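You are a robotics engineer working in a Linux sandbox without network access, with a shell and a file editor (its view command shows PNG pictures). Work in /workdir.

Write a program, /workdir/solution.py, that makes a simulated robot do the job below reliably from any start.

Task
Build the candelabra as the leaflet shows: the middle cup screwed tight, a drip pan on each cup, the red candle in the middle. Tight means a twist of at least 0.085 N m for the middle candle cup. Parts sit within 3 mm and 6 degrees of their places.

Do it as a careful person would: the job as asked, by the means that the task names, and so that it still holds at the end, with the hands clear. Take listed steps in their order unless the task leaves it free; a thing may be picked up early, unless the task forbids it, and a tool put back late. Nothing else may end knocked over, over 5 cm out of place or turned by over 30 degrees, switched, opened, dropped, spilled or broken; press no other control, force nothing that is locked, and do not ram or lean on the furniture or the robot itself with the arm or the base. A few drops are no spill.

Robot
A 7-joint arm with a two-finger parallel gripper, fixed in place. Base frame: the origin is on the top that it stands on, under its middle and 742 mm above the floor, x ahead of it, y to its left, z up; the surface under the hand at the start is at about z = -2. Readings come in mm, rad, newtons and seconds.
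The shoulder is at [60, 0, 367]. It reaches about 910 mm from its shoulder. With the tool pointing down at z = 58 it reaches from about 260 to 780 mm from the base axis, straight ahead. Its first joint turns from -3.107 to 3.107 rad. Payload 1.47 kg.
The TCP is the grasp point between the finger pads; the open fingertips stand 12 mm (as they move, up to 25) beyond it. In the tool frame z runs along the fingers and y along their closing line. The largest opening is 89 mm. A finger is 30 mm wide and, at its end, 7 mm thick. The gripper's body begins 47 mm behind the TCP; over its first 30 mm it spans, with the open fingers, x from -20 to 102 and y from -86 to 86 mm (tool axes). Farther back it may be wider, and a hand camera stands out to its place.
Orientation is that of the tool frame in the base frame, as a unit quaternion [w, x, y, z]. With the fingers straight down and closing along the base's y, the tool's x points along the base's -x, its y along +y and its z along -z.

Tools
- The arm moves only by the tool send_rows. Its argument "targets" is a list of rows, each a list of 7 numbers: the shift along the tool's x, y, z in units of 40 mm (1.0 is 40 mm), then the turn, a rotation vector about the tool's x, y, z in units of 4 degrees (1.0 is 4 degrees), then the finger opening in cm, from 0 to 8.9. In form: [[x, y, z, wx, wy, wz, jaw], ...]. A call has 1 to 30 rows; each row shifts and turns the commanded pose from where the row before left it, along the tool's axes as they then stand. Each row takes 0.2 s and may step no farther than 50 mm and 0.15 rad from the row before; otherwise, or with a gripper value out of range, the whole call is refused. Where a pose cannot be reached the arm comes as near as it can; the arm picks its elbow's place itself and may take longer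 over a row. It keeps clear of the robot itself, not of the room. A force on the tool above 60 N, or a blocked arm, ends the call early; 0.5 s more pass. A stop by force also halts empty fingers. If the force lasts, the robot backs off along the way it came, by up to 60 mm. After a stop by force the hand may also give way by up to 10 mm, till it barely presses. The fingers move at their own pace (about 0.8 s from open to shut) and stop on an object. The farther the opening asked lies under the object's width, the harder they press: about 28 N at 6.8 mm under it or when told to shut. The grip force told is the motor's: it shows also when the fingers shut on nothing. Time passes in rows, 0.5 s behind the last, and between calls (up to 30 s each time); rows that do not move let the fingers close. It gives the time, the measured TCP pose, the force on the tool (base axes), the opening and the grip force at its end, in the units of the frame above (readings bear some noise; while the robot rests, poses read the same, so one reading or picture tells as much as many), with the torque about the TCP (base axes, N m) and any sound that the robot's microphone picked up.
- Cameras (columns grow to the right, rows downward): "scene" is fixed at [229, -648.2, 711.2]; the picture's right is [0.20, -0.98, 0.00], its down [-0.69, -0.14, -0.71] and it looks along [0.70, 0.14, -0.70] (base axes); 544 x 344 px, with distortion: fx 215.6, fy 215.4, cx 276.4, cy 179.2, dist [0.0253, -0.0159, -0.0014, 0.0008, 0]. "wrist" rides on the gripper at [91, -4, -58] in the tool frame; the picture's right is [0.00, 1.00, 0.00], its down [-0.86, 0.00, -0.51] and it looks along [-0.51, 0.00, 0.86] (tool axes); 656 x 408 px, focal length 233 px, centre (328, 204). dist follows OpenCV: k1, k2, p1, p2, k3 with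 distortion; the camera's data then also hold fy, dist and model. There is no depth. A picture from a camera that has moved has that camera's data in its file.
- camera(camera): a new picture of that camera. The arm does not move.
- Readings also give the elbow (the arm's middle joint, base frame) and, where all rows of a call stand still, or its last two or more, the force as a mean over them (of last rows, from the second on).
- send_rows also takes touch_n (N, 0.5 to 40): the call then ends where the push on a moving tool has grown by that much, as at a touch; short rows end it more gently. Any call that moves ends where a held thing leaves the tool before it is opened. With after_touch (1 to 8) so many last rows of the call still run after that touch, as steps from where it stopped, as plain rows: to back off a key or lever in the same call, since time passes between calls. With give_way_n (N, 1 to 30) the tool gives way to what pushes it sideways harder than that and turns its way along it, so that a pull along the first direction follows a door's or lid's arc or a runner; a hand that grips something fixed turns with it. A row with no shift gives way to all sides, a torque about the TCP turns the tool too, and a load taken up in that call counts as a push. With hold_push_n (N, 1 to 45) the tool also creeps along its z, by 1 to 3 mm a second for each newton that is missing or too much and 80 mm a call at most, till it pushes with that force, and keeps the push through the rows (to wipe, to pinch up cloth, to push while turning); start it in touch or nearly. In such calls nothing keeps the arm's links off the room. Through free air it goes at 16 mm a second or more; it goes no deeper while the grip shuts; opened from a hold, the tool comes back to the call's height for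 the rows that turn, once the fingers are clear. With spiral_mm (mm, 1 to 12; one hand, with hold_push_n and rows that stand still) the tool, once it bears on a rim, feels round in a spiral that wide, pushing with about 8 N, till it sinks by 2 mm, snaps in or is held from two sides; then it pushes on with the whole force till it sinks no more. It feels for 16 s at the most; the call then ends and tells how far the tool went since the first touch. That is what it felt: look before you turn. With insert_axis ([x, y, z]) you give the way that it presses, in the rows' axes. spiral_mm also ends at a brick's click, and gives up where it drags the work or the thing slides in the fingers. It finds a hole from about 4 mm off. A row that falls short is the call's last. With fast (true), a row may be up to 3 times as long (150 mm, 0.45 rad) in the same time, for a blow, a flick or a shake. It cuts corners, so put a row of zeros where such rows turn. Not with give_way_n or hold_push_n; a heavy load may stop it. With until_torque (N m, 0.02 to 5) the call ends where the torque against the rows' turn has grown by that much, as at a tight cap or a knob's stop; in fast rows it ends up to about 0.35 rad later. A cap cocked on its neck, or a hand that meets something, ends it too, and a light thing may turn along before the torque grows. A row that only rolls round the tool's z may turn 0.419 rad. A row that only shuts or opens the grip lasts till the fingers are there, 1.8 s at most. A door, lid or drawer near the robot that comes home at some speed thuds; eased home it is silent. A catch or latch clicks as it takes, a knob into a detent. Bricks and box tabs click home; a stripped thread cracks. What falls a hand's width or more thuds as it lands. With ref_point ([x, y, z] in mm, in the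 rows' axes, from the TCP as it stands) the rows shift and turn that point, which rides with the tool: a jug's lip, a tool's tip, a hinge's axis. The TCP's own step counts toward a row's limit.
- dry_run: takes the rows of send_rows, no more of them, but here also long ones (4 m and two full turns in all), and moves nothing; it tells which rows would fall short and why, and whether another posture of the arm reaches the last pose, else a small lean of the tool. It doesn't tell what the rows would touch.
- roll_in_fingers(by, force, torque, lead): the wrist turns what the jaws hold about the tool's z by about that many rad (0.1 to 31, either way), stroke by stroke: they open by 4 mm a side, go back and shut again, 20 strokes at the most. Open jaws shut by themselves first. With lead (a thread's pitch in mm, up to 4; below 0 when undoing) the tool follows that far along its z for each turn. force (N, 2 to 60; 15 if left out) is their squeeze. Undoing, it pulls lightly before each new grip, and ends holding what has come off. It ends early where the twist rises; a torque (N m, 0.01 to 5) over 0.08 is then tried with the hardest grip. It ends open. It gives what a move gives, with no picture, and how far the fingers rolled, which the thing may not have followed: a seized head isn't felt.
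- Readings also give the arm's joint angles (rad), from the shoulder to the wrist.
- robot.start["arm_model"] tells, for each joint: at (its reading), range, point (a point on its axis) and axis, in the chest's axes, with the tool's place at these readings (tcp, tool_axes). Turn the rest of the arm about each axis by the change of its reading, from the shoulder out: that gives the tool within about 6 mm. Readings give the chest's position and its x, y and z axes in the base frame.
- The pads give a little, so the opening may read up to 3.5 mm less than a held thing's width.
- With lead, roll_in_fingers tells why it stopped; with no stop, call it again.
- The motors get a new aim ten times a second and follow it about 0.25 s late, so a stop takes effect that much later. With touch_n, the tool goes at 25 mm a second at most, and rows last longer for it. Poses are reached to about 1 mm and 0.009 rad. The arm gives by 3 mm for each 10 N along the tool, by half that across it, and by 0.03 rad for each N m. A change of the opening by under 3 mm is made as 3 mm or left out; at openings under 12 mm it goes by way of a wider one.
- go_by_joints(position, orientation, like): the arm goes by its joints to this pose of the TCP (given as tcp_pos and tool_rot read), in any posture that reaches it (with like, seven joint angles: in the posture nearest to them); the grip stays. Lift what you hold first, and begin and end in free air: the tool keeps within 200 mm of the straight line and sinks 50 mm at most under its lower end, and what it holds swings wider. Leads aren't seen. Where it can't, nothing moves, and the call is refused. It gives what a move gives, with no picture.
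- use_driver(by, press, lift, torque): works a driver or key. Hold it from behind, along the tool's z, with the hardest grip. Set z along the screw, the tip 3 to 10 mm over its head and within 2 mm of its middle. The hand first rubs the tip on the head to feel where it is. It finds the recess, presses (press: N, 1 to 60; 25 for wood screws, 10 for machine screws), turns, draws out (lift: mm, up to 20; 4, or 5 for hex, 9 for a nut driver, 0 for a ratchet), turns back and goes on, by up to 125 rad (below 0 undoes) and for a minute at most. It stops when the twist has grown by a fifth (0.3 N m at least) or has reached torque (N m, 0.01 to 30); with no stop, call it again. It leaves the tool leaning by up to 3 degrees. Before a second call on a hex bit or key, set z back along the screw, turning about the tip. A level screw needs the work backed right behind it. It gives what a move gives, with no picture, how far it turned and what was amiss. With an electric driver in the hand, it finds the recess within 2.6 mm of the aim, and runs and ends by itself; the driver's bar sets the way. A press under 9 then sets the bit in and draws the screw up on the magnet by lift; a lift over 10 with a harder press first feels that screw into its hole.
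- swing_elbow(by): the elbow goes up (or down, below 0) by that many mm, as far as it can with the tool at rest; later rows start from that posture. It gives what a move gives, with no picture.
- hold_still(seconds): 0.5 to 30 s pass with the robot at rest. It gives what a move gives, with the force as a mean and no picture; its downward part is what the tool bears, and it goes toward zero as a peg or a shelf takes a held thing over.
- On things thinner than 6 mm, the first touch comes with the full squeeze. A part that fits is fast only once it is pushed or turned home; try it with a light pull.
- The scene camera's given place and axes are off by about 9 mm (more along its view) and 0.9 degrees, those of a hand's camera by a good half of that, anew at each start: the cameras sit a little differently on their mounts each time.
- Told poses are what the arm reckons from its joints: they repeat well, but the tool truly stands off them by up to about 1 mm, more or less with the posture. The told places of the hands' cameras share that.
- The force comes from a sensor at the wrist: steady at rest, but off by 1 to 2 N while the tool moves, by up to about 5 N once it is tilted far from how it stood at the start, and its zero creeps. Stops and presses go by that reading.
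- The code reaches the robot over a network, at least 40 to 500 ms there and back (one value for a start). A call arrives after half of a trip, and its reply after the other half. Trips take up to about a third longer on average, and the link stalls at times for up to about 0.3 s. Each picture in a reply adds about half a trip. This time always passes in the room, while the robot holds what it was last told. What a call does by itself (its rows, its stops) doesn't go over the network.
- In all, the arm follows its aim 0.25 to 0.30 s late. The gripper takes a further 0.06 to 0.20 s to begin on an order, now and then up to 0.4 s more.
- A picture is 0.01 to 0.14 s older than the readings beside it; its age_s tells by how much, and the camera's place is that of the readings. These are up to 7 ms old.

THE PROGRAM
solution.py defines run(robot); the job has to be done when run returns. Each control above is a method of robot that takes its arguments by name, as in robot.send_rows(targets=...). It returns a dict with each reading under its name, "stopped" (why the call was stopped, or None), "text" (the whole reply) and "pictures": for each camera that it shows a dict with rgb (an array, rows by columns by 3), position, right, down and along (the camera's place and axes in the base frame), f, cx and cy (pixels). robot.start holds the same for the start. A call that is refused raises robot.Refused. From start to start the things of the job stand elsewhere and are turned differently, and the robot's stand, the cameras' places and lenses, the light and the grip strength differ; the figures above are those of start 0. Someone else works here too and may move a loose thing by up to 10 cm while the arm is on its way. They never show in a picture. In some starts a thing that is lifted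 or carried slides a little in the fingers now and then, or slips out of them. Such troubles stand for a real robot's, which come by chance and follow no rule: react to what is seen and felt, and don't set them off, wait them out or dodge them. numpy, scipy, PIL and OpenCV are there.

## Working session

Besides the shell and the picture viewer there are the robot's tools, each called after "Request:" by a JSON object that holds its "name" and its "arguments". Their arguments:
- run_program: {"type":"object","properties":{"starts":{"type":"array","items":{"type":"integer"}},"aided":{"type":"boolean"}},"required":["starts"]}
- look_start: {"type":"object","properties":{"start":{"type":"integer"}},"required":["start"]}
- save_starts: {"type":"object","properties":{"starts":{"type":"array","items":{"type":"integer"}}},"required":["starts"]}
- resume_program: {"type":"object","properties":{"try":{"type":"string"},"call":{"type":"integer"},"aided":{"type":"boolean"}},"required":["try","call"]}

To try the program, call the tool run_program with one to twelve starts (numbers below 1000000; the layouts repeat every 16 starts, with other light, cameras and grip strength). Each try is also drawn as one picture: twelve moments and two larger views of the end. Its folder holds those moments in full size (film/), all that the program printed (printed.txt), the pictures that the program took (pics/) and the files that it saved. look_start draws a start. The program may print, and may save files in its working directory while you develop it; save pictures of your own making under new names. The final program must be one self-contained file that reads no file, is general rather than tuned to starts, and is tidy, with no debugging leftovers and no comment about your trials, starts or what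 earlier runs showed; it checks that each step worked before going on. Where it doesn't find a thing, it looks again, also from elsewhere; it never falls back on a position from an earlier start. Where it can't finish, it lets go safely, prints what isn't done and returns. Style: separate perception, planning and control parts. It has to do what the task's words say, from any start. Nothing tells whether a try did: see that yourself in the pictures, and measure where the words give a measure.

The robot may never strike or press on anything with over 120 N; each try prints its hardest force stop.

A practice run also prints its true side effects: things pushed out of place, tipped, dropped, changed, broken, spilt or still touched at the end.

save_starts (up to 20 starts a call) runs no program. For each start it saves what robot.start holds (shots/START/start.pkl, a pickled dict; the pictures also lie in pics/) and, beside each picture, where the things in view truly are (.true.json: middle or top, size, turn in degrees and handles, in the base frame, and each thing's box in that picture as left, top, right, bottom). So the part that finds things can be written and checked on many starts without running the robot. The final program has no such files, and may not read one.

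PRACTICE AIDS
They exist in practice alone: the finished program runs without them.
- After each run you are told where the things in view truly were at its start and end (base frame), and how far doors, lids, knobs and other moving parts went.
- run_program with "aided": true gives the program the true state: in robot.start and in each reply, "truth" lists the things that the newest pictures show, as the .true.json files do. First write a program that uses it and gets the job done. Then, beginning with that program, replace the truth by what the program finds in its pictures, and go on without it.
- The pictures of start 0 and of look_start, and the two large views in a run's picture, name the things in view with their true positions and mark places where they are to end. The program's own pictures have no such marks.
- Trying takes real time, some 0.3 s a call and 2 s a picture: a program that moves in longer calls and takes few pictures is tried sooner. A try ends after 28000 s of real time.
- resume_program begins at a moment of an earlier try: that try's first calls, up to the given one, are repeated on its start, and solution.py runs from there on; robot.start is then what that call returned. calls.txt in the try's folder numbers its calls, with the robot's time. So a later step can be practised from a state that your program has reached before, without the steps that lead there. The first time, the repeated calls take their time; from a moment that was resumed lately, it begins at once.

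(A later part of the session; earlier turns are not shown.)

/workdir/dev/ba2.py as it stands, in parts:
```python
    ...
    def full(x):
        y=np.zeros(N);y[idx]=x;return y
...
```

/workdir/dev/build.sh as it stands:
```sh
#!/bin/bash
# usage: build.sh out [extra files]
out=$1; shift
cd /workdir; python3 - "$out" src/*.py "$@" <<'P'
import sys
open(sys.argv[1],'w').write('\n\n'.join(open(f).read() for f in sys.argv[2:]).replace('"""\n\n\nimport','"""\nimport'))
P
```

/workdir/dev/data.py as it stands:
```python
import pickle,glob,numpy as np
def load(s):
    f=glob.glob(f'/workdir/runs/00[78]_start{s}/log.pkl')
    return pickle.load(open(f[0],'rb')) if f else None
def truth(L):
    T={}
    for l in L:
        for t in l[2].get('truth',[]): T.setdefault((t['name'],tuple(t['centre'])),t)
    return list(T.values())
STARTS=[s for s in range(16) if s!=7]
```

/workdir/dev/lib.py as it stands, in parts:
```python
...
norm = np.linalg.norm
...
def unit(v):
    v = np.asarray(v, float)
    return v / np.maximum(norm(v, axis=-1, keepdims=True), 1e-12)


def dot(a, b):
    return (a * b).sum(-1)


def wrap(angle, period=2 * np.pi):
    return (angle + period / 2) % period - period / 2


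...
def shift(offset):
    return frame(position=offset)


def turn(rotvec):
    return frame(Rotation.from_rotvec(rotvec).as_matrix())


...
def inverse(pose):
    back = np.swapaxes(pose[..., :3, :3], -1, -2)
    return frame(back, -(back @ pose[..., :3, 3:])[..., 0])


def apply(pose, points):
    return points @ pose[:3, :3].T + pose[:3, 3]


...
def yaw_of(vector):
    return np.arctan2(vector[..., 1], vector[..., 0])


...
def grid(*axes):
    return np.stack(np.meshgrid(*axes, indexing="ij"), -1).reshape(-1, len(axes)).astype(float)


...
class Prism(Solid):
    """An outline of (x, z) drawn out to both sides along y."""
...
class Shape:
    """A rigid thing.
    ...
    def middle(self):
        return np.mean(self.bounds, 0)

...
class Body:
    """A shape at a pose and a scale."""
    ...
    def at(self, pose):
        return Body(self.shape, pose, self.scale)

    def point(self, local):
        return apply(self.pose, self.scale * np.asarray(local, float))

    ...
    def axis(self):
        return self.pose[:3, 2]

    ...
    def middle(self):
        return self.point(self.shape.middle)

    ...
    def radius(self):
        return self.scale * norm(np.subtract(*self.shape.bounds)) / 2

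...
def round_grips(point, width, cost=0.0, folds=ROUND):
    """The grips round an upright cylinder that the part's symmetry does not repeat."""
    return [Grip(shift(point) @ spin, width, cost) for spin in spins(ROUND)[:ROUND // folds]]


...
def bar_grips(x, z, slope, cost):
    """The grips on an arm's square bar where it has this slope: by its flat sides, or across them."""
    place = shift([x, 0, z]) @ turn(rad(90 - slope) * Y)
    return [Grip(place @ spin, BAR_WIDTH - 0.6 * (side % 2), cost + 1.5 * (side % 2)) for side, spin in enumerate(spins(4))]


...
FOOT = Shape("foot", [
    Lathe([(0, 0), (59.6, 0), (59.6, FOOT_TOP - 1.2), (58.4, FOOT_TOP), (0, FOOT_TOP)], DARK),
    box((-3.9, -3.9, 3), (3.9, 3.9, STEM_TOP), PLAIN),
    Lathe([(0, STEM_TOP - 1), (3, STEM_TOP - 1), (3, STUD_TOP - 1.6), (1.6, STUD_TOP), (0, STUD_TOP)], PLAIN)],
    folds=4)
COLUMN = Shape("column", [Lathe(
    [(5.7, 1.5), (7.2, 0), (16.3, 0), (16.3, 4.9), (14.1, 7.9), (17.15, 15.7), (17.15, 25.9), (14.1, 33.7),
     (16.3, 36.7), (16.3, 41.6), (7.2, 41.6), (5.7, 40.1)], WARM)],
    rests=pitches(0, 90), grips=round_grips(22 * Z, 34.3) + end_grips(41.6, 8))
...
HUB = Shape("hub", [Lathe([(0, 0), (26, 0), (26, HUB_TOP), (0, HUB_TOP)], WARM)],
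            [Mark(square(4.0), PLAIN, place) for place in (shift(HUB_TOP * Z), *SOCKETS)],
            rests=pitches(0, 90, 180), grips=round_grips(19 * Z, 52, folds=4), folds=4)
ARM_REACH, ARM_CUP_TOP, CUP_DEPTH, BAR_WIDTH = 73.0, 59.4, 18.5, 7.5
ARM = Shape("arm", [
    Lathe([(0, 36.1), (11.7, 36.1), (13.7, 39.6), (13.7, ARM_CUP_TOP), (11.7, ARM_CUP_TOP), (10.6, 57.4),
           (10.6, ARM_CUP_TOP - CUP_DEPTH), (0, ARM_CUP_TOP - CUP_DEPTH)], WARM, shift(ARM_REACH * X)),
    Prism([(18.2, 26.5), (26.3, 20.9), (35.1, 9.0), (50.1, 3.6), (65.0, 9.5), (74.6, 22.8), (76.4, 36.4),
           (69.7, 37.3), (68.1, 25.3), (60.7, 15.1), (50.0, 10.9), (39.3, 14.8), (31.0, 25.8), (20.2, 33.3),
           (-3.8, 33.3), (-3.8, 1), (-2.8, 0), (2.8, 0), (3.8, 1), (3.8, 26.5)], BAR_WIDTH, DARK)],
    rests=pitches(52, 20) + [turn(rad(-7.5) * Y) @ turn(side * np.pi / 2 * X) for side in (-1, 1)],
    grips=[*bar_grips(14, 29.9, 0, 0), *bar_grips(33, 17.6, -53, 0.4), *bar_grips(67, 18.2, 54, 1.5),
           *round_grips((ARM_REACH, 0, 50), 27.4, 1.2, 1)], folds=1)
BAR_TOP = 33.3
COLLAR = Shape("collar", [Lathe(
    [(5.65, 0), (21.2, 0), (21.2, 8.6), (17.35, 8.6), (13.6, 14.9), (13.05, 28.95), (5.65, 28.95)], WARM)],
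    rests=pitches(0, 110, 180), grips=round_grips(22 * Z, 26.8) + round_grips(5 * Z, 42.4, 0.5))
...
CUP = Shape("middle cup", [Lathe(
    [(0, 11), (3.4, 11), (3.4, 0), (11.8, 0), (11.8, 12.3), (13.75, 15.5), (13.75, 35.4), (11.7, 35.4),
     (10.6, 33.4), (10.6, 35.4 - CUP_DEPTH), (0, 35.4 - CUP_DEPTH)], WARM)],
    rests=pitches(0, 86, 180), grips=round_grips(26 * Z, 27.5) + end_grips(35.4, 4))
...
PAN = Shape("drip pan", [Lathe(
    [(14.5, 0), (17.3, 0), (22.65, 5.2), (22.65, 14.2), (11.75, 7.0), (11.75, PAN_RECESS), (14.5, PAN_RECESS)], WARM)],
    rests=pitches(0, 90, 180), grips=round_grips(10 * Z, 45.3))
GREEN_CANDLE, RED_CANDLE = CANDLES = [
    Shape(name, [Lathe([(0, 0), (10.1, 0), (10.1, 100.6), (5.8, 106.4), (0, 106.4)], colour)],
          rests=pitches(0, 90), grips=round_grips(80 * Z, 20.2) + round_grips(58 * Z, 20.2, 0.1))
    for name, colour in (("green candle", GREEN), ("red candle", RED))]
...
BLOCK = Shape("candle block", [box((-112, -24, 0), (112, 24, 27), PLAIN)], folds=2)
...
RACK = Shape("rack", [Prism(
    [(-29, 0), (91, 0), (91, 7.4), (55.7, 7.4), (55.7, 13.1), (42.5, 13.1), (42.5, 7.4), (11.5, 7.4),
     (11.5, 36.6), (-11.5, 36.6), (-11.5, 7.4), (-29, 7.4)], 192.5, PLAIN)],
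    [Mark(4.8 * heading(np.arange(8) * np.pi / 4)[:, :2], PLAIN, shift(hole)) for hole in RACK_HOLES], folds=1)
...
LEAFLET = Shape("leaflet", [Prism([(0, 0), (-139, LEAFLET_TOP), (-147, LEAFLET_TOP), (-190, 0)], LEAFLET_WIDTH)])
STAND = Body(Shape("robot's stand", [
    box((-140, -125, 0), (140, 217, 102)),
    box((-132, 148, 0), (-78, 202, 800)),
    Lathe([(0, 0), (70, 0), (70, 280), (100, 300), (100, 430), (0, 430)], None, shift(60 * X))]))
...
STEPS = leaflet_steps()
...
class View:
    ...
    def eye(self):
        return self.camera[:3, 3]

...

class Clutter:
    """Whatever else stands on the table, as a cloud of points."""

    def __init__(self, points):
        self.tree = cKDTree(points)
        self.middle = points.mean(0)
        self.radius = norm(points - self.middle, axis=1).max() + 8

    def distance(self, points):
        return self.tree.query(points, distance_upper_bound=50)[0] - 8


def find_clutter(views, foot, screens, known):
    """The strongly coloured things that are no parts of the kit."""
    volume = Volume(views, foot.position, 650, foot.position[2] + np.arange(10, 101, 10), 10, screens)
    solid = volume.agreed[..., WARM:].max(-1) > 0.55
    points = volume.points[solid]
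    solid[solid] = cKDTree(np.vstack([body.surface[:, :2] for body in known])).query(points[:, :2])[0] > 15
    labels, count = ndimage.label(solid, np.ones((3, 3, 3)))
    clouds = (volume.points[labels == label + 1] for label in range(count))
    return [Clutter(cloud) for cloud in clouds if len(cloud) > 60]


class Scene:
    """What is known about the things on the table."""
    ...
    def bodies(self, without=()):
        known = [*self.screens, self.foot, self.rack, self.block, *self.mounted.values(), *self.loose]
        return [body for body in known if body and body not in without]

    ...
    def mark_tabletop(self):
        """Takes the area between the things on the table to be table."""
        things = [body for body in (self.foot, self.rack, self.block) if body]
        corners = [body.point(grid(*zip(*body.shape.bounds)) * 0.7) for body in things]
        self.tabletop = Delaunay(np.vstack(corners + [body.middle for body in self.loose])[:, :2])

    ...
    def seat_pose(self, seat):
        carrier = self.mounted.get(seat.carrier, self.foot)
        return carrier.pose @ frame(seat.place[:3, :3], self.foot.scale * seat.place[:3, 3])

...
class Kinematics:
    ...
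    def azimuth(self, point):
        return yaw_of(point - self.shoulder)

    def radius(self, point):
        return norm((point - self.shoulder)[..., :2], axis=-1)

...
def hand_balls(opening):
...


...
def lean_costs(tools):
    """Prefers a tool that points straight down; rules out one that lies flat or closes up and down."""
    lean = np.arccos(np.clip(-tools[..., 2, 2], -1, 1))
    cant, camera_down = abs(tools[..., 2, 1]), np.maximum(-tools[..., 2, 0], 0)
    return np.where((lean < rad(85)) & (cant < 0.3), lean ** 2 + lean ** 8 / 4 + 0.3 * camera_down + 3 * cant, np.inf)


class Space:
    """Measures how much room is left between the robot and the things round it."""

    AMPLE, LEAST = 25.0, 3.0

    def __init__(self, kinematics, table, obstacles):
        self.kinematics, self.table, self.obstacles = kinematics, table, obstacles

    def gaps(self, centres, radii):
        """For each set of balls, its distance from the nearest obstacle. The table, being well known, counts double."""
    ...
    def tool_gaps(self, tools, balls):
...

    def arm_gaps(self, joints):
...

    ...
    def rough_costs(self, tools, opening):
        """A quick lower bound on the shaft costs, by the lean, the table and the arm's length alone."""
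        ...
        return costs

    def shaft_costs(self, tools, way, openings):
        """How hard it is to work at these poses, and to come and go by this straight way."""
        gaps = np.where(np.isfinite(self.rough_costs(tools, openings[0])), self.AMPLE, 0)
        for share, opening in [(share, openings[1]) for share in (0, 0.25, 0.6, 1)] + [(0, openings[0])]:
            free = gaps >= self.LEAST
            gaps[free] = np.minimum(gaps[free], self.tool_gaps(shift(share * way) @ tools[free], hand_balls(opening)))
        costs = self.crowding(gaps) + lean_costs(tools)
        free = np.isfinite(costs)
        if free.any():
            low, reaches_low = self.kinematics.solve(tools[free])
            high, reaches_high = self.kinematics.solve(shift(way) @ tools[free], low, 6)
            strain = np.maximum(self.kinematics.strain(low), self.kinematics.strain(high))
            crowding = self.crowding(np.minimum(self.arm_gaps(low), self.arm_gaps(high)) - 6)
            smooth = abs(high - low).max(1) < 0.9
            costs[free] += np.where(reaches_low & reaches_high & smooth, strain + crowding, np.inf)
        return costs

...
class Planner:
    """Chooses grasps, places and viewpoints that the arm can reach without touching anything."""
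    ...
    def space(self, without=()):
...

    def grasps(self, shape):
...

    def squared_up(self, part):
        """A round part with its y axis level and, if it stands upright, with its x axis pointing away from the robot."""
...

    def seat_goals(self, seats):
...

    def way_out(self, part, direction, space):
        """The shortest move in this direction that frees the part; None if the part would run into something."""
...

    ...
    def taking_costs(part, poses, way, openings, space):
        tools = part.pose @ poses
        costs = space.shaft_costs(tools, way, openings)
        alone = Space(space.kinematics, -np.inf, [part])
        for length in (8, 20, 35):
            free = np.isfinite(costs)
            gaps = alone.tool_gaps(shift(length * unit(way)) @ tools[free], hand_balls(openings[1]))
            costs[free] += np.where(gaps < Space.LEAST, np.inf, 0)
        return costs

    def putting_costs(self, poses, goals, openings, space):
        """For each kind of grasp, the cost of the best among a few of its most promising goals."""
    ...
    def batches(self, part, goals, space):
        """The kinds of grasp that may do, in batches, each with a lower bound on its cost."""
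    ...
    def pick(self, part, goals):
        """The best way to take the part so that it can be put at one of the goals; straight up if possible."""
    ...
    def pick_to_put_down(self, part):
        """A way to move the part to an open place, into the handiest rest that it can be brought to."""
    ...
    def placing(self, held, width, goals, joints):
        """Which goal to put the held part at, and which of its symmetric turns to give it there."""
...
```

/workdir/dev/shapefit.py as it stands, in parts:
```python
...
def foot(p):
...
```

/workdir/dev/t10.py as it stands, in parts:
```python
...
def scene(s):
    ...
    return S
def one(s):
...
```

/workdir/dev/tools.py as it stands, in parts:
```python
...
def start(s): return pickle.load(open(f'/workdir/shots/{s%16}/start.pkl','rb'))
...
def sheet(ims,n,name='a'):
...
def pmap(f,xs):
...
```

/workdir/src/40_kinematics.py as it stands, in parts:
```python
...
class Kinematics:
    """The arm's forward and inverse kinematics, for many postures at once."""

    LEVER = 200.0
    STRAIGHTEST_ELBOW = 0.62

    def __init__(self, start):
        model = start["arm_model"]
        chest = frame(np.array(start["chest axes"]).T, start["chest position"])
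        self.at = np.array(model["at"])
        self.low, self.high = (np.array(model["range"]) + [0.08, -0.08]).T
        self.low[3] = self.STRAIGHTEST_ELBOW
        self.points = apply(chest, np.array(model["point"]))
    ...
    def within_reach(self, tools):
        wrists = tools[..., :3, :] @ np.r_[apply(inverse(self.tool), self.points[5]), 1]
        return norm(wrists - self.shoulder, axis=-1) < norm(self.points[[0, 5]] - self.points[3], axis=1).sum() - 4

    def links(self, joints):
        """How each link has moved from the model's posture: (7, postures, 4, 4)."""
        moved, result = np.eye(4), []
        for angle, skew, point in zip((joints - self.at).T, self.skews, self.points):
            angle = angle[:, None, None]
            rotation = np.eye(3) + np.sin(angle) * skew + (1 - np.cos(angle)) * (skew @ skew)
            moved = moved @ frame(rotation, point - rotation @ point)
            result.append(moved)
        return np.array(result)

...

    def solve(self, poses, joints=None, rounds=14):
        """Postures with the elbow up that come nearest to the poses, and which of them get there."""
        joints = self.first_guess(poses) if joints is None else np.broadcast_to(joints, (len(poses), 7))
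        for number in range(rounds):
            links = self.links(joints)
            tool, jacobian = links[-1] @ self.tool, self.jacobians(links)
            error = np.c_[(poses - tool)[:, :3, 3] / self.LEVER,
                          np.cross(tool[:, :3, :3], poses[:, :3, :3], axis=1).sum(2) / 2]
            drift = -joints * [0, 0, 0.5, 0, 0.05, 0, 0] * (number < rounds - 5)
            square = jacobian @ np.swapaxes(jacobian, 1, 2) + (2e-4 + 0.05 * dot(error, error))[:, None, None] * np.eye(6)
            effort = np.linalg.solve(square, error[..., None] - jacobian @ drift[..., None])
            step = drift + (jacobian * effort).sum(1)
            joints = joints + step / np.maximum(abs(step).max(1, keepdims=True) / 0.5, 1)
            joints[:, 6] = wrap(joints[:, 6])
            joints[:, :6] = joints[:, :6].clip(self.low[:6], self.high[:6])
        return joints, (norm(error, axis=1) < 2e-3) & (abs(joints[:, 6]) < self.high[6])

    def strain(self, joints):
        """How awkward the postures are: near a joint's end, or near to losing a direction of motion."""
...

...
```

```bash
cd /workdir && python3 - <<'E'
p='src/42_space.py';s=open(p).read()
s=s.replace('''        for share, opening in [(share, openings[1]) for share in (0, 0.25, 0.6, 1)] + [(0, openings[0])]:
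            free = gaps >= self.LEAST
            gaps[free] = np.minimum(gaps[free], self.tool_gaps(shift(share * way) @ tools[free], hand_balls(opening)))
''','''        for share, is_open in ((0, True), (0, False), (0.3, True), (0.5, False), (1, True), (1, False)):
            free = gaps >= self.LEAST
            moved = shift(share * (open_way(tools[free], way) if is_open else way)) @ tools[free]
            gaps[free] = np.minimum(gaps[free], self.tool_gaps(moved, hand_balls(openings[is_open])))
''')
s=s.replace('''class Space:''','''def open_way(tools, way):
    """The nearest way to this one by which open fingers come off a part without brushing it."""
    closing = tools[..., :3, 1]
    return norm(way) * unit(way - dot(way, closing)[..., None] * closing)


class Space:''')
s=s.replace("(cant < 0.3), lean ** 2 + lean ** 8 / 4 + 0.3 * camera_down + 3 * cant","(cant < 0.8), lean ** 2 + lean ** 8 / 8 + 0.3 * camera_down + 2 * cant").replace("low, 6)","low, 8)")
open(p,'w').write(s)
p='src/44_grasps.py';s=open(p).read()
s=s.replace("shift(length * unit(way)) @ tools[free]","shift(open_way(tools[free], length * unit(way))) @ tools[free]")
open(p,'w').write(s)
p='src/40_kinematics.py';s=open(p).read()
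s=s.replace("STRAIGHTEST_ELBOW = 0.62","STRAIGHTEST_ELBOW = 0.56").replace(".sum() - 4",".sum() - 2").replace("rounds=14","rounds=16")
open(p,'w').write(s)
E
dev/build.sh dev/lib.py; cd dev; cat >> tools.py <<'E'
def topdown(S,extra=(),k=.55):
    im=np.full((int(1300*k),int(1100*k),3),255,np.uint8)
    def pts(P,c):
        for p in P: cv2.circle(im,(int((p[0]+100)*k),int((650-p[1])*k)),0,c,-1)
    for b in S.bodies(): pts(b.surface,{ARM:(0,0,0),PAN:(0,160,220),CUP:(255,0,255),GREEN_CANDLE:(0,160,0),RED_CANDLE:(0,0,255),FOOT:(255,0,0)}.get(b.shape,(130,130,130)))
    for c in S.clutter: pts(c.tree.data,(0,0,255))
    for e in extra: pts(e,(200,200,0))
    return im
E
timeout 100 python3 - <<'E'
from t10 import *
sheet([topdown(scene(s)) for s in (0,1,5,6,12,14)],3)
import faulthandler;faulthandler.dump_traceback_later(25,exit=True)
one(1)
E
```

```text
Timeout (0:00:25)!
Thread 0x00007f9a558a9780 (most recent call first):
  File "/workdir/dev/lib.py", line 1458 in gaps
  File "/workdir/dev/lib.py", line 1465 in tool_gaps
  File "/workdir/dev/lib.py", line 1488 in shaft_costs
  File "/workdir/dev/lib.py", line 1607 in taking_costs
  File "/workdir/dev/lib.py", line 1645 in best_pick
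  File "/workdir/dev/lib.py", line 1662 in pick
  File "/workdir/dev/t10.py", line 17 in one
  File "<stdin>", line 4 in <module>
```

View /workdir/dev/a.png

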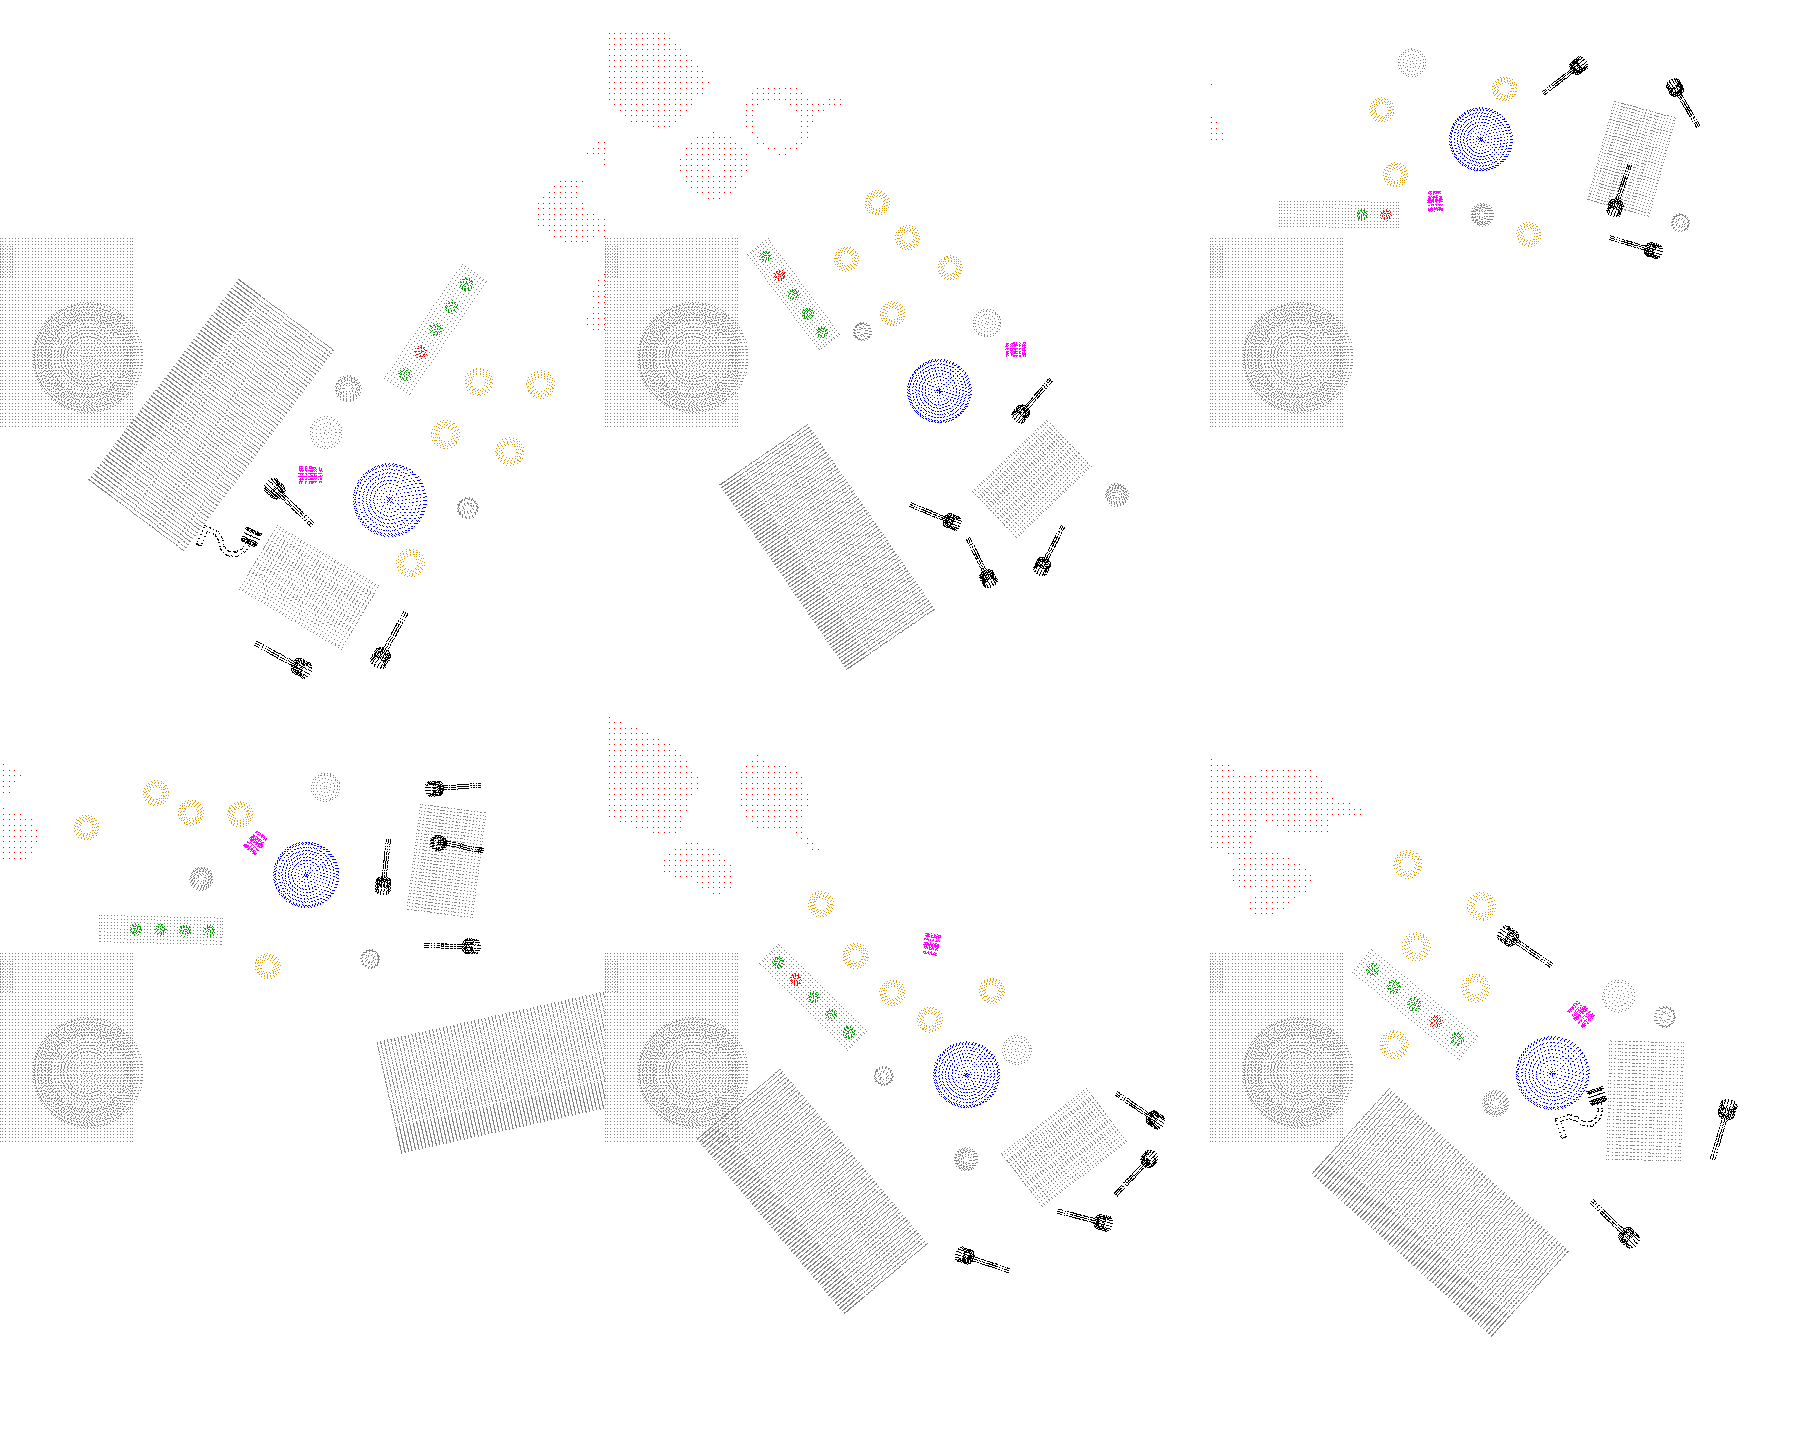

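```bash
cd /workdir/dev; timeout 100 python3 - <<'E'
from t10 import *
S=scene(1);K=Kinematics(start(1));pl=Planner(K,S)
for x in SEATS[:2]: S.mounted[x]=Body(x.shape,S.seat_pose(x),S.foot.scale)
b=min([b for b in S.loose if b.shape is ARM],key=lambda b:norm(b.middle-S.foot.position));G=pl.seat_goals(STEPS[2]);sp=pl.space([b])
way=pl.way_out(b,Z,sp);print(way,b.pose)
t=time.time();B=sorted(pl.batches(b,G,sp),key=lambda x:x[0]);print(len(B),time.time()-t)
for bound,g,k in B[:14]:
    t=time.time();a=pl.taking_costs(b,g.poses[k],way,g.openings,sp).min(1);c=pl.putting_costs(g.poses[k],G,g.openings,sp)
    print(round(bound,1),pl.grasps(ARM).index(g),np.isfinite(a).sum(),np.isfinite(c).sum(),(a+c).min(),round(time.time()-t,2))
for i in (0,2,4,6):
    g=pl.grasps(ARM)[i];print(i,sorted(set(np.degrees(np.arctan2(g.poses[:,0,0,2],-g.poses[:,0,2,2])).round().astype(int).tolist())))
E
```

```text
[ 0.  0. 60.] [[ -0.4    0.75  -0.52 709.27]
 [ -0.46  -0.66  -0.6  -41.8 ]
 [ -0.79   0.     0.61  38.06]
 [  0.     0.     0.     1.  ]]
41 0.7513835430145264
0.5 0 30 0 inf 0.06
0.6 2 30 0 inf 0.05
1.0 4 30 3 1.2124308947557891 0.06
1.0 6 30 8 0.9831406952007893 0.08
1.2 2 30 5 1.7722937243793813 0.07
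1.2 0 30 4 1.85864303404514 0.07
1.4 2 30 7 1.667742063117779 0.07
1.6 0 30 8 1.7173512966400344 0.08
1.6 6 30 5 0.885356774173693 0.07
1.7 4 30 5 0.904489613489134 0.07
1.7 2 30 10 1.3173230439739219 0.08
1.9 6 29 8 0.7514585284257617 0.07
2.0 0 14 5 1.4558875952002674 0.05
2.1 4 24 3 0.9043377787149713 0.06
0 [-180, -170, -160, -150, -140, -130, -120, -110, -40, -30, -20, -10, 0, 10, 20, 30, 40, 50, 60, 70, 80, 90, 100, 110, 120, 130, 140, 150, 160, 170]
2 [-180, -170, -160, -150, -140, -130, -120, -110, -40, -30, -20, -10, 0, 10, 20, 30, 40, 50, 60, 70, 80, 90, 100, 110, 120, 130, 140, 150, 160, 170]
4 [-173, -163, -153, -143, -133, -123, -113, -103, -93, -83, -73, -33, -23, -13, -3, 7, 17, 27, 37, 47, 57, 67, 77, 87, 97, 107, 117, 127, 137, 147, 157, 167, 177]
6 [-173, -163, -153, -143, -133, -123, -113, -103, -93, -83, -73, -33, -23, -13, -3, 7, 17, 27, 37, 47, 57, 67, 77, 87, 97, 107, 117, 127, 137, 147, 157, 167, 177]
```

```bash
cd /workdir && python3 - <<'E'
p='src/34_search.py';s=open(p).read()
a=s.index('class Clutter');b=s.index('def find_clutter')
s=s[:a]+'''def enclosure(points):
    """An upright prism round a cloud of points."""
    points = (points[:, None] + grid(*[(-6, 6)] * 3)).reshape(-1, 3)
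    outline = cv2.convexHull(points[:, :2].astype(np.float32))[:, 0]
    return Body(Shape("clutter", [Prism(outline, 2 * points[:, 2].max(), None, turn(-np.pi / 2 * X))]))


'''+s[b:].replace("Clutter(cloud)","enclosure(cloud)")
open(p,'w').write(s)
E
dev/build.sh dev/lib.py; cd dev; cat > t10.py <<'E'
from tools import *
C=pickle.load(open('cal.pkl','rb'));P=pickle.load(open('parts.pkl','rb'))
SH={s.name:s for s in (COLUMN,HUB,ARM,COLLAR,CUP,PAN,*CANDLES)}
def scene(s):
    c=C[s];S=Scene();S.foot=Body(FOOT,*c['foot']);S.screens=[Body(LEAFLET,*p) for p in c['leaf']]+[STAND];k=S.foot.scale;S.rack=Body(RACK,c['rack'],k)
    S.loose=[Body(SH[n],p,k) for n,p in P[s][0]];S.block=None if P[s][1] is None else Body(BLOCK,P[s][1],k);S.clutter=[enclosure(x) for x in P[s][2]];S.mark_tabletop()
    return S
def one(s):
    S=scene(s);K=Kinematics(start(s));pl=Planner(K,S);out=[];T=time.time()
    for step in STEPS:
        for n in range(8):
            seats=[x for x in step if x not in S.mounted]
            if not seats or time.time()-T>25: break
            parts=[b for b in S.loose if b.shape is step[0].shape]
            if not parts: out.append('none');break
            b=max(parts,key=lambda b:K.radius(b.middle));S.loose.remove(b);b=pl.squared_up(b);S.loose.append(b)
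            t=time.time();p=pl.pick(b,pl.seat_goals(seats)) or pl.pick_to_put_down(b);t=time.time()-t
            S.loose.remove(b)
            if p:
                r=pl.placing(b.at(inverse(p.grasp)),p.width,p.goals,np.zeros(7))
                tag=f"{b.shape.name[:4]}:{p.cost:.1f}"+('' if p.goals.seats else 'R')+('' if p.way[2]>.99*norm(p.way) else 'S')+(f'(r{K.radius(b.middle):.0f},z{b.axis[2]:.1f},w{p.width:.0f},l{np.degrees(np.arccos(-(b.pose@p.grasp)[2,2])):.0f},{np.degrees(np.arccos(-p.grasp[2,2])):.0f})' if p.cost>3.5 else '')+(f'[{t:.0f}s]' if t>2.5 else '')
                if not r: tag+='NOPLACE';r=0,np.eye(4)
                if p.cost>2.5 or not p.goals.seats: out.append(tag)
                if p.goals.seats: S.mounted[seats[r[0]]]=b.at(S.seat_pose(seats[r[0]]))
                else: S.loose.append(b.at(p.goals.poses[r[0]]@r[1]))
            else:
                out.append(f'FAIL {b.shape.name} {b.middle.round()} r{K.radius(b.middle):.0f} {b.axis.round(1)} [{t:.0f}s]');S.mounted[seats[0]]=b.at(S.seat_pose(seats[0]))
    print(s,round(time.time()-T),' '.join(out),flush=True)
if __name__=='__main__': pmap(one,[int(a) for a in sys.argv[1:]] or STARTS)
E
timeout 250 python3 t10.py
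```

```text
0 8 arm:8.5R(r752,z0.6,w31,l31,70) arm:5.4(r651,z0.6,w31,l24,50) arm:3.2 arm:5.1(r453,z0.6,w31,l25,40) arm:8.5R(r418,z-0.0,w8,l27,66) arm:4.6(r454,z0.0,w31,l50,40) midd:4.7R(r458,z0.1,w31,l14,70) FAIL drip pan [883. -49.   6.] r825 [-0.  0.  1.] [0s] drip:3.5(r786,z1.0,w50,l21,20) FAIL drip pan [ 646. -374.    6.] r695 [-0.  0.  1.] [1s]
2 10 arm:5.1(r770,z-0.0,w26,l41,50) arm:5.1(r722,z0.6,w26,l24,50) arm:5.5(r448,z0.6,w26,l16,40) midd:6.3R(r317,z0.1,w34,l30,90) midd:1.3R midd:5.1R(r478,z0.1,w27,l16,70)
1 25 arm:3.9(r738,z0.6,w27,l16,40) arm:4.7(r641,z0.6,w27,l3,50) arm:2.7 coll:2.7 midd:1.7R midd:1.1R midd:1.1R midd:1.1R midd:1.1R midd:1.1R midd:1.1R midd:1.1R drip:1.7R[3s] drip:1.3R[4s] drip:1.3R[4s] drip:1.3R[4s]
3 7 FAIL arm [829.  44.  26.] r770 [ 0.4 -0.7  0.6] [1s] arm:2.6 midd:3.9R(r592,z0.1,w29,l35,50)
5 9 FAIL arm [762. 462.  21.] r841 [-0.4  0.7  0.6] [1s] arm:2.5R arm:2.1R arm:2.1R arm:3.0 arm:4.5(r647,z0.6,w26,l2,50) arm:3.5(r366,z0.6,w7,l42,10) midd:4.8R(r378,z0.1,w26,l35,50) FAIL drip pan [436. 488.  -1.] r616 [-0. -0.  1.] [1s] none none
4 11 FAIL arm [ 868. -264.   28.] r850 [0.1 0.8 0.6] [1s] FAIL arm [ 742. -464.   27.] r825 [-0.3 -0.7  0.6] [0s] arm:1.5R arm:2.5R arm:2.1R midd:3.3R
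6 7 FAIL arm [724. 519.  31.] r842 [-0.8 -0.1  0.6] [1s] arm:2.8 arm:1.5R arm:5.0(r657,z0.6,w27,l63,10) arm:2.5 FAIL middle cup [365. 418.  13.] r517 [-0.6 -0.8  0.1] [0s] none
8 13 arm:8.1R(r798,z0.6,w30,l38,80) arm:2.7 arm:5.3S(r466,z0.6,w30,l16,40)[3s] midd:6.8RS(r657,z0.1,w30,l21,70) drip:3.4 drip:7.9S(r392,z1.0,w49,l70,70)
9 10 arm:4.4R(r704,z0.0,w27,l11,100) arm:3.8(r586,z0.6,w27,l17,40) arm:5.2(r515,z0.0,w27,l41,50) arm:4.8(r390,z0.6,w27,l12,50) midd:4.2RS(r259,z0.1,w27,l36,50)
10 12 arm:5.2(r805,z-0.0,w29,l31,60) arm:1.1R[4s] arm:4.6(r622,z0.6,w29,l15,60) midd:3.7R(r652,z0.1,w29,l25,60) none
11 10 arm:2.9 midd:2.1R midd:4.2R(r496,z0.1,w28,l16,70)
12 9 arm:6.6(r825,z0.9,w28,l38,50) arm:4.7R(r815,z0.6,w8,l58,110) arm:3.2R arm:5.3(r604,z0.6,w28,l23,50) arm:3.4 midd:3.6R(r492,z0.1,w28,l15,70)
13 9 arm:2.5 arm:5.7(r721,z-0.0,w28,l32,60) arm:2.1R[3s] arm:2.5 arm:2.6 midd:3.2R drip:3.4 none
14 10 arm:8.6R(r777,z0.6,w31,l31,70) arm:6.4(r637,z0.6,w31,l26,60) arm:4.3(r616,z0.6,w31,l15,60) arm:6.2R(r522,z-0.0,w31,l21,110) arm:7.9(r495,z0.0,w8,l36,59) midd:3.1R midd:3.8R(r481,z0.1,w31,l16,70) drip:4.1(r182,z1.0,w51,l29,30)
15 25 arm:5.5(r740,z0.6,w28,l23,50) arm:2.6 midd:1.4R midd:1.1R midd:1.1R midd:1.1R midd:1.1R midd:1.1R midd:1.1R midd:1.1R drip:1.9R drip:1.2R[5s] drip:1.2R[5s] drip:1.2R[5s]
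```

```bash
cd /workdir/dev; cat > dbg.py <<'E'
from t10 import *
def why(sp,tool,way,op):
    K=sp.kinematics;T=tool[None];o={'rough':sp.rough_costs(T,op[0])[0].round(1)}
    for b in sp.obstacles:
        s1=Space(K,-1e9,[b]);g=min(s1.tool_gaps(shift(f*way)@T,hand_balls(w))[0] for f in(0,.5,1) for w in op)
        if g<10:o[b.shape.name]=round(g,1)
    q,ok=K.solve(T);q2,ok2=K.solve(shift(way)@T,q,8);o['ik']=(bool(ok[0]),bool(ok2[0]));o['q']=q[0].round(2).tolist();o['arm']=round(min(sp.arm_gaps(q)[0],sp.arm_gaps(q2)[0]));o['st']=K.strain(q)[0].round(1)
    return str(o).replace('np.float64','')
E
timeout 100 python3 - <<'E'
from dbg import *
S=scene(1);K=Kinematics(start(1));pl=Planner(K,S)
for x in SEATS[:7]: S.mounted[x]=Body(x.shape,S.seat_pose(x),S.foot.scale)
G=pl.seat_goals(STEPS[4]);sp=pl.space();g=pl.grasps(CUP)[0];k=np.flatnonzero(g.coaxial)
print(G.poses,len(k))
for i in (0,6,12,18): print(why(sp,G.poses[0]@g.poses[k[-1],i],G.height*Z,g.openings))
S=scene(0);K=Kinematics(start(0));pl=Planner(K,S)
for x in SEATS[:2]: S.mounted[x]=Body(x.shape,S.seat_pose(x),S.foot.scale)
G=pl.seat_goals(STEPS[2]);sp=pl.space()
for gi in (4,6):
  g=pl.grasps(ARM)[gi];tl=np.degrees(np.arctan2(g.poses[:,0,0,2],-g.poses[:,0,2,2]))
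  k=np.argmin(abs(tl-27)+abs(g.costs-.45))
  for P in G.poses: print(why(sp,P@g.poses[k,0],G.height*Z,g.openings))
E
```

```text
[[[  0.73  -0.68  -0.   508.03]
  [  0.68   0.73  -0.   -60.83]
  [  0.     0.     1.   112.86]
  [  0.     0.     0.     1.  ]]] 8
{'rough': (0.0), 'collar': (9.5), 'ik': (True, True), 'q': [-0.13, 0.25, 0.0, 2.31, 0.0, 0.58, -0.88], 'arm': 25, 'st': (0.0)}
{'rough': (0.0), 'collar': (9.5), 'ik': (True, True), 'q': [-0.14, 0.25, 0.0, 2.31, 0.0, 0.58, -2.46], 'arm': 25, 'st': (0.1)}
{'rough': (0.0), 'collar': (9.5), 'ik': (True, True), 'q': [-0.14, 0.25, -0.0, 2.31, 0.0, 0.58, 2.26], 'arm': 25, 'st': (0.1)}
{'rough': (0.0), 'collar': (9.5), 'ik': (True, True), 'q': [-0.13, 0.25, 0.0, 2.31, 0.0, 0.58, 0.69], 'arm': 25, 'st': (0.0)}
{'rough': (0.2), 'foot': (-6.8), 'hub': (9.5), 'ik': (True, True), 'q': [-0.62, 0.78, 0.24, 1.8, 0.5, 0.21, -1.09], 'arm': 25, 'st': (0.1)}
{'rough': (0.2), 'foot': (-6.8), 'hub': (9.5), 'ik': (True, True), 'q': [-0.53, 0.91, 0.04, 1.39, 0.37, 1.17, -2.41], 'arm': 25, 'st': (0.1)}
{'rough': (0.2), 'foot': (-6.8), 'hub': (9.5), 'ik': (True, True), 'q': [-0.38, 0.96, -0.02, 1.26, -0.22, 1.33, 2.71], 'arm': 25, 'st': (0.2)}
{'rough': (0.2), 'foot': (-6.8), 'hub': (9.5), 'ik': (True, True), 'q': [-0.31, 0.78, -0.15, 1.72, -0.67, 0.49, 1.6], 'arm': 25, 'st': (0.1)}
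{'rough': (0.4), 'foot': (-6.8), 'hub': (9.5), 'ik': (True, True), 'q': [-0.62, 0.78, 0.24, 1.8, 0.5, 0.21, 2.05], 'arm': 25, 'st': (0.1)}
{'rough': (inf), 'foot': (-6.8), 'hub': (9.5), 'ik': (True, True), 'q': [-0.53, 0.91, 0.04, 1.39, 0.37, 1.17, 0.73], 'arm': 25, 'st': (0.1)}
{'rough': (inf), 'foot': (-6.8), 'hub': (9.5), 'ik': (True, True), 'q': [-0.38, 0.96, -0.02, 1.26, -0.22, 1.33, -0.44], 'arm': 25, 'st': (0.0)}
{'rough': (0.4), 'foot': (-6.8), 'hub': (9.5), 'ik': (True, True), 'q': [-0.31, 0.78, -0.15, 1.72, -0.67, 0.49, -1.54], 'arm': 25, 'st': (0.1)}
```

```bash
cd /workdir; python3 - <<'E'
p='src/22_parts.py';s=open(p).read()
s=s.replace("""*bar_grips(33, 17.6, -53, 0.4), *bar_grips(67, 18.2, 54, 1.5),
           *round_grips((ARM_REACH, 0, 50), 27.4, 1.2, 1)]""","""*bar_grips(33, 17.6, -53, 0.2), *bar_grips(45, 9.1, -20, 0.4),
           *bar_grips(67, 18.2, 54, 1.5), *bar_grips(0, 17, 90, 1.5), *round_grips((ARM_REACH, 0, 50), 27.4, 1.2, 1)]""")
open(p,'w').write(s)
E
dev/build.sh dev/lib.py; cd dev; timeout 100 python3 - <<'E'
from dbg import *
for s,p in ((3,[829,44]),(4,[868,-264]),(4,[742,-464]),(5,[762,462]),(6,[724,519]),(0,[883,-49])):
    S=scene(s);K=Kinematics(start(s));pl=Planner(K,S);b=min(S.loose,key=lambda b:norm(b.middle[:2]-p));sp=pl.space([b]);b=pl.squared_up(b)
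    print(s,'cup',K.radius(b.point([73,0,50])).round(),'tenon',K.radius(b.point([0,0,17])).round(),'dir',np.degrees(wrap(yaw_of(b.pose[:3,0])-K.azimuth(b.middle))).round())
    L=[]
    for i,g in enumerate(pl.grasps(b.shape)):
        r=sp.rough_costs(b.pose@g.poses,g.width);k=np.argwhere(np.isfinite(r))
        if len(k):
            Pk=g.poses[k[:,0],k[:,1]];t=pl.taking_costs(b,Pk,60*Z,g.openings,sp);L+=[(t[j],r[tuple(k[j])],i,Pk[j],g) for j in range(len(k))]
    L.sort(key=lambda x:x[:2]);print(len(L),sum(np.isfinite(x[0]) for x in L),Counter(x[2] for x in L if np.isfinite(x[0])))
    for x in L[:2]: print('  ',round(x[0],1),x[2],why(sp,b.pose@x[3],60*Z,x[4].openings))
S=scene(1);print([(b.shape.name,b.middle.round(),np.linalg.det(b.pose).round(2)) for b in S.loose[5:]][:3])
E
```

```text
3 cup 786.0 tenon 755.0 dir -65.0
39 0 Counter()
   inf 33 {'rough': (0.7), 'rack': (-3.7), 'ik': (True, True), 'q': [0.06, 1.41, -0.04, 0.75, -0.18, 0.64, -2.01], 'arm': 25, 'st': (0.6)}
   inf 33 {'rough': (0.7), 'rack': (-3.2), 'ik': (True, True), 'q': [0.05, 1.43, -0.04, 0.71, -0.17, 0.66, -2.02], 'arm': 25, 'st': (0.7)}
4 cup 846.0 tenon 856.0 dir 98.0
11 0 Counter()
   inf 19 {'rough': (5.0), 'foot': (-26.6), 'rack': (-15.6), 'ik': (False, True), 'q': [-0.27, 1.98, -0.36, 0.56, 0.51, -0.43, -1.02], 'arm': -147, 'st': (3.0)}
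   inf 19 {'rough': (5.0), 'foot': (-21.9), 'rack': (-13.6), 'ik': (False, True), 'q': [-0.26, 1.98, -0.41, 0.56, 0.54, -0.41, -1.0], 'arm': -143, 'st': (3.0)}
4 cup 834.0 tenon 817.0 dir -76.0
5 0 Counter()
   inf 5 {'rough': (2.1), 'arm': 25, 'ik': (True, True), 'q': [-0.77, 1.41, 0.29, 0.88, 0.64, 0.35, 2.24], 'st': (0.2)}
   inf 19 {'rough': (3.6), 'leaflet': (-28.5), 'rack': (-15.5), 'arm': 25, 'ik': (True, True), 'q': [-0.87, 1.49, 0.34, 0.79, 1.27, 0.74, 2.06], 'st': (0.3)}
5 cup 843.0 tenon 840.0 dir 87.0
5 0 Counter()
   inf 7 {'rough': (1.8), 'rack': (-20.4), 'arm': 25, 'ik': (True, True), 'q': [0.69, 1.51, -0.28, 0.77, -0.4, 0.22, -2.65], 'st': (0.4)}
   inf 17 {'rough': (3.6), 'rack': (-6.8), 'arm': 25, 'ik': (True, True), 'q': [0.97, 1.63, -0.87, 0.8, -0.83, 0.32, -2.12], 'st': (0.3)}
6 cup 813.0 tenon 872.0 dir 146.0
26 0 Counter()
   inf 43 {'rough': (0.9), 'rack': (-6.8), 'ik': (True, True), 'q': [0.77, 1.47, -0.11, 0.7, -0.38, 0.5, -1.92], 'arm': 25, 'st': (0.7)}
   inf 43 {'rough': (1.0), 'rack': (-7.7), 'ik': (True, True), 'q': [0.76, 1.49, -0.11, 0.66, -0.38, 0.51, -1.93], 'arm': 25, 'st': (1.0)}
0 cup 906.0 tenon 824.0 dir -0.0
5 0 Counter()
   inf 0 {'rough': (3.0), 'green candle': (-52.8), 'red candle': (-14.6), 'drip pan': (-7.1), 'ik': (True, True), 'q': [-0.06, 1.8, -0.0, 0.65, 0.01, -0.53, -0.01], 'arm': -69, 'st': (1.0)}
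   inf 0 {'rough': (3.1), 'candle block': (9.3), 'green candle': (-26.9), 'red candle': (-42.2), 'drip pan': (-8.2), 'ik': (False, True), 'q': [0.41, 1.98, -1.29, 0.82, 0.83, -0.22, 0.81], 'arm': -72, 'st': (1.7)}
[('collar', array([ 831., -250.,    8.]), np.float64(1.0)), ('hub', array([595.,  63.,   8.]), np.float64(1.0)), ('column', array([368.,  47.,  14.]), np.float64(1.0))]
```

```bash
cd /workdir/dev; timeout 100 python3 - <<'E'
from dbg import *
s=0;S=scene(s);K=Kinematics(start(s));pl=Planner(K,S);b=min(S.loose,key=lambda b:norm(b.middle[:2]-[883,-49]));sp=pl.space([b]);b=pl.squared_up(b)
g=pl.grasps(PAN)[0];T=b.pose@g.poses[:,0];print(b.pose,S.table,norm(K.points[[0, 5]] - K.points[3], axis=1))
tl=np.degrees(np.arctan2(T[:,0,2],-T[:,2,2]));k=np.flatnonzero(abs(tl-40)<6)
print(np.c_[tl[k],T[k,:3,3],K.within_reach(T[k]),sp.rough_costs(T[k],g.width),Space(K,S.table,[]).tool_gaps(T[k],hand_balls(g.width))])
E
```

```text
[[  1.     0.06  -0.   883.09]
 [ -0.06   1.     0.01 -49.27]
 [  0.    -0.01   1.    -1.64]
 [  0.     0.     0.     1.  ]] -2.046287653214072 [297.69 351.18]
[[ 40.15 871.42 -48.43  23.29   0.      inf  -3.73]
 [ 40.15 866.85 -48.18  19.41   0.      inf -11.48]
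 [ 40.15 876.   -48.69  27.16   0.      inf   4.01]
 [ 40.15 863.41 -47.99  16.51   0.      inf -17.29]
 [ 40.15 879.43 -48.88  30.07   0.      inf   9.82]
 [ 40.15 873.03 -48.54  21.38   0.      inf  -7.55]
 [ 40.15 868.46 -48.29  17.5    0.      inf -15.3 ]
 [ 40.15 877.61 -48.79  25.25   0.      inf   0.2 ]
 [ 40.15 865.02 -48.1   14.6    0.      inf -21.11]
 [ 40.15 881.04 -48.98  28.16   0.      inf   6.01]
 [ 40.15 875.61 -48.71  18.32   0.      inf -13.66]
 [ 40.15 871.03 -48.46  14.45   0.      inf -21.41]
 [ 40.15 880.18 -48.96  22.2    0.      inf  -5.91]
 [ 40.15 867.6  -48.27  11.54   0.      inf -27.22]
 [ 40.15 883.61 -49.15  25.1    0.      inf  -0.1 ]
 [ 40.15 878.83 -48.93  14.5    0.      inf -21.3 ]
 [ 40.15 874.25 -48.67  10.63   0.      inf -29.05]
 [ 40.15 883.4  -49.18  18.38   0.      inf -13.55]
 [ 40.15 870.82 -48.48   7.73   0.      inf -34.86]
 [ 40.15 886.83 -49.37  21.28   0.      inf  -7.74]]
```

```bash
cd /workdir; python3 - <<'E'
p='src/40_kinematics.py';s=open(p).read()
a=s.index("        wrists = tools");b=s.index("    def links")
s=s[:a]+'''        """Whether the wrist, which can circle the tool's axis, can be within an arm's length of the shoulder."""
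        wrist = apply(inverse(self.tool), self.points[5])
        to_shoulder = self.shoulder - tools[..., :3, 3]
        along = dot(to_shoulder, tools[..., :3, 2])
        across = np.sqrt(abs(dot(to_shoulder, to_shoulder) - along ** 2))
        length = norm(self.points[[0, 5]] - self.points[3], axis=1).sum()
        return np.hypot(along - wrist[2], across - norm(wrist[:2])) < length - 2

'''+s[b:]
open(p,'w').write(s)
E
dev/build.sh dev/lib.py; cd dev; timeout 250 python3 t10.py
```

```text
1 10 arm:3.5 arm:2.7 arm:2.6 midd:5.7R(r587,z0.1,w27,l25,60)
0 12 arm:4.4(r752,z0.6,w31,l23,50) arm:3.4 arm:4.9(r453,z0.6,w31,l23,50) arm:7.6R(r418,z-0.0,w8,l23,100) arm:5.6R(r454,z0.0,w31,l12,100) arm:4.6(r454,z0.0,w31,l50,40) midd:4.4R(r458,z0.1,w31,l14,70) drip:4.5(r825,z1.0,w50,l40,40) drip:2.6 FAIL drip pan [ 646. -374.    6.] r695 [-0.  0.  1.] [1s]
3 10 arm:5.0R(r770,z0.6,w8,l37,90) arm:2.7 midd:4.2R(r592,z0.1,w29,l35,50)
2 12 arm:5.1(r770,z-0.0,w26,l41,50) arm:3.6(r722,z0.6,w26,l12,50) arm:5.5(r448,z0.6,w26,l16,40) midd:6.3R(r317,z0.1,w34,l30,90) midd:1.3R midd:4.3R(r478,z0.1,w27,l26,60)
5 7 arm:8.4RS(r841,z0.6,w7,l43,52) arm:5.6(r703,z0.6,w26,l7,60) arm:3.0 arm:4.4(r571,z0.6,w26,l12,50) midd:4.8R(r378,z0.1,w26,l35,50) none none
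4 15 arm:7.1RS(r850,z0.6,w7,l43,52) arm:8.1RS(r825,z0.6,w7,l43,52) arm:2.8R[4s] arm:2.5 arm:6.3(r494,z0.6,w28,l29,30) midd:3.2R
6 10 FAIL arm [724. 519.  31.] r842 [-0.8 -0.1  0.6] [1s] arm:5.0(r701,z0.6,w27,l14,60) arm:5.2(r657,z0.6,w27,l63,10) midd:6.5RS(r517,z0.1,w35,l60,90) midd:3.5R(r405,z0.1,w27,l36,50) none
8 12 arm:3.4R arm:3.3 midd:5.8RS(r657,z0.1,w30,l15,70) drip:3.4 drip:7.9S(r392,z1.0,w49,l70,70)
9 11 arm:4.2R(r704,z0.0,w27,l11,100) arm:2.6 arm:5.2(r515,z0.0,w27,l31,60) arm:4.8(r390,z0.6,w27,l12,50) midd:4.2RS(r259,z0.1,w27,l36,50)
11 11 midd:6.3R(r675,z0.1,w28,l15,70)
10 14 arm:5.1(r805,z-0.0,w29,l31,60) arm:2.5 arm:4.3S(r589,z0.6,w8,l33,20)[5s] midd:3.7R(r652,z0.1,w29,l25,60) none
13 9 arm:5.7(r721,z-0.0,w28,l32,60) arm:2.9 arm:2.5 midd:3.1R drip:3.3 none
14 10 arm:4.5(r777,z0.6,w31,l24,50) arm:3.1 FAIL arm [577. -73.  10.] r522 [-0.3  0.9 -0. ] [1s] midd:2.7R midd:2.5R drip:4.2(r182,z1.0,w51,l29,30)
12 22 arm:5.2(r825,z0.9,w28,l38,50) arm:2.8R arm:1.9R[3s] arm:2.6 arm:1.0R[9s] arm:2.5 midd:2.9R
15 9 arm:5.0(r740,z0.6,w28,l23,50) midd:1.4R midd:5.9R(r514,z0.1,w29,l36,50)
```

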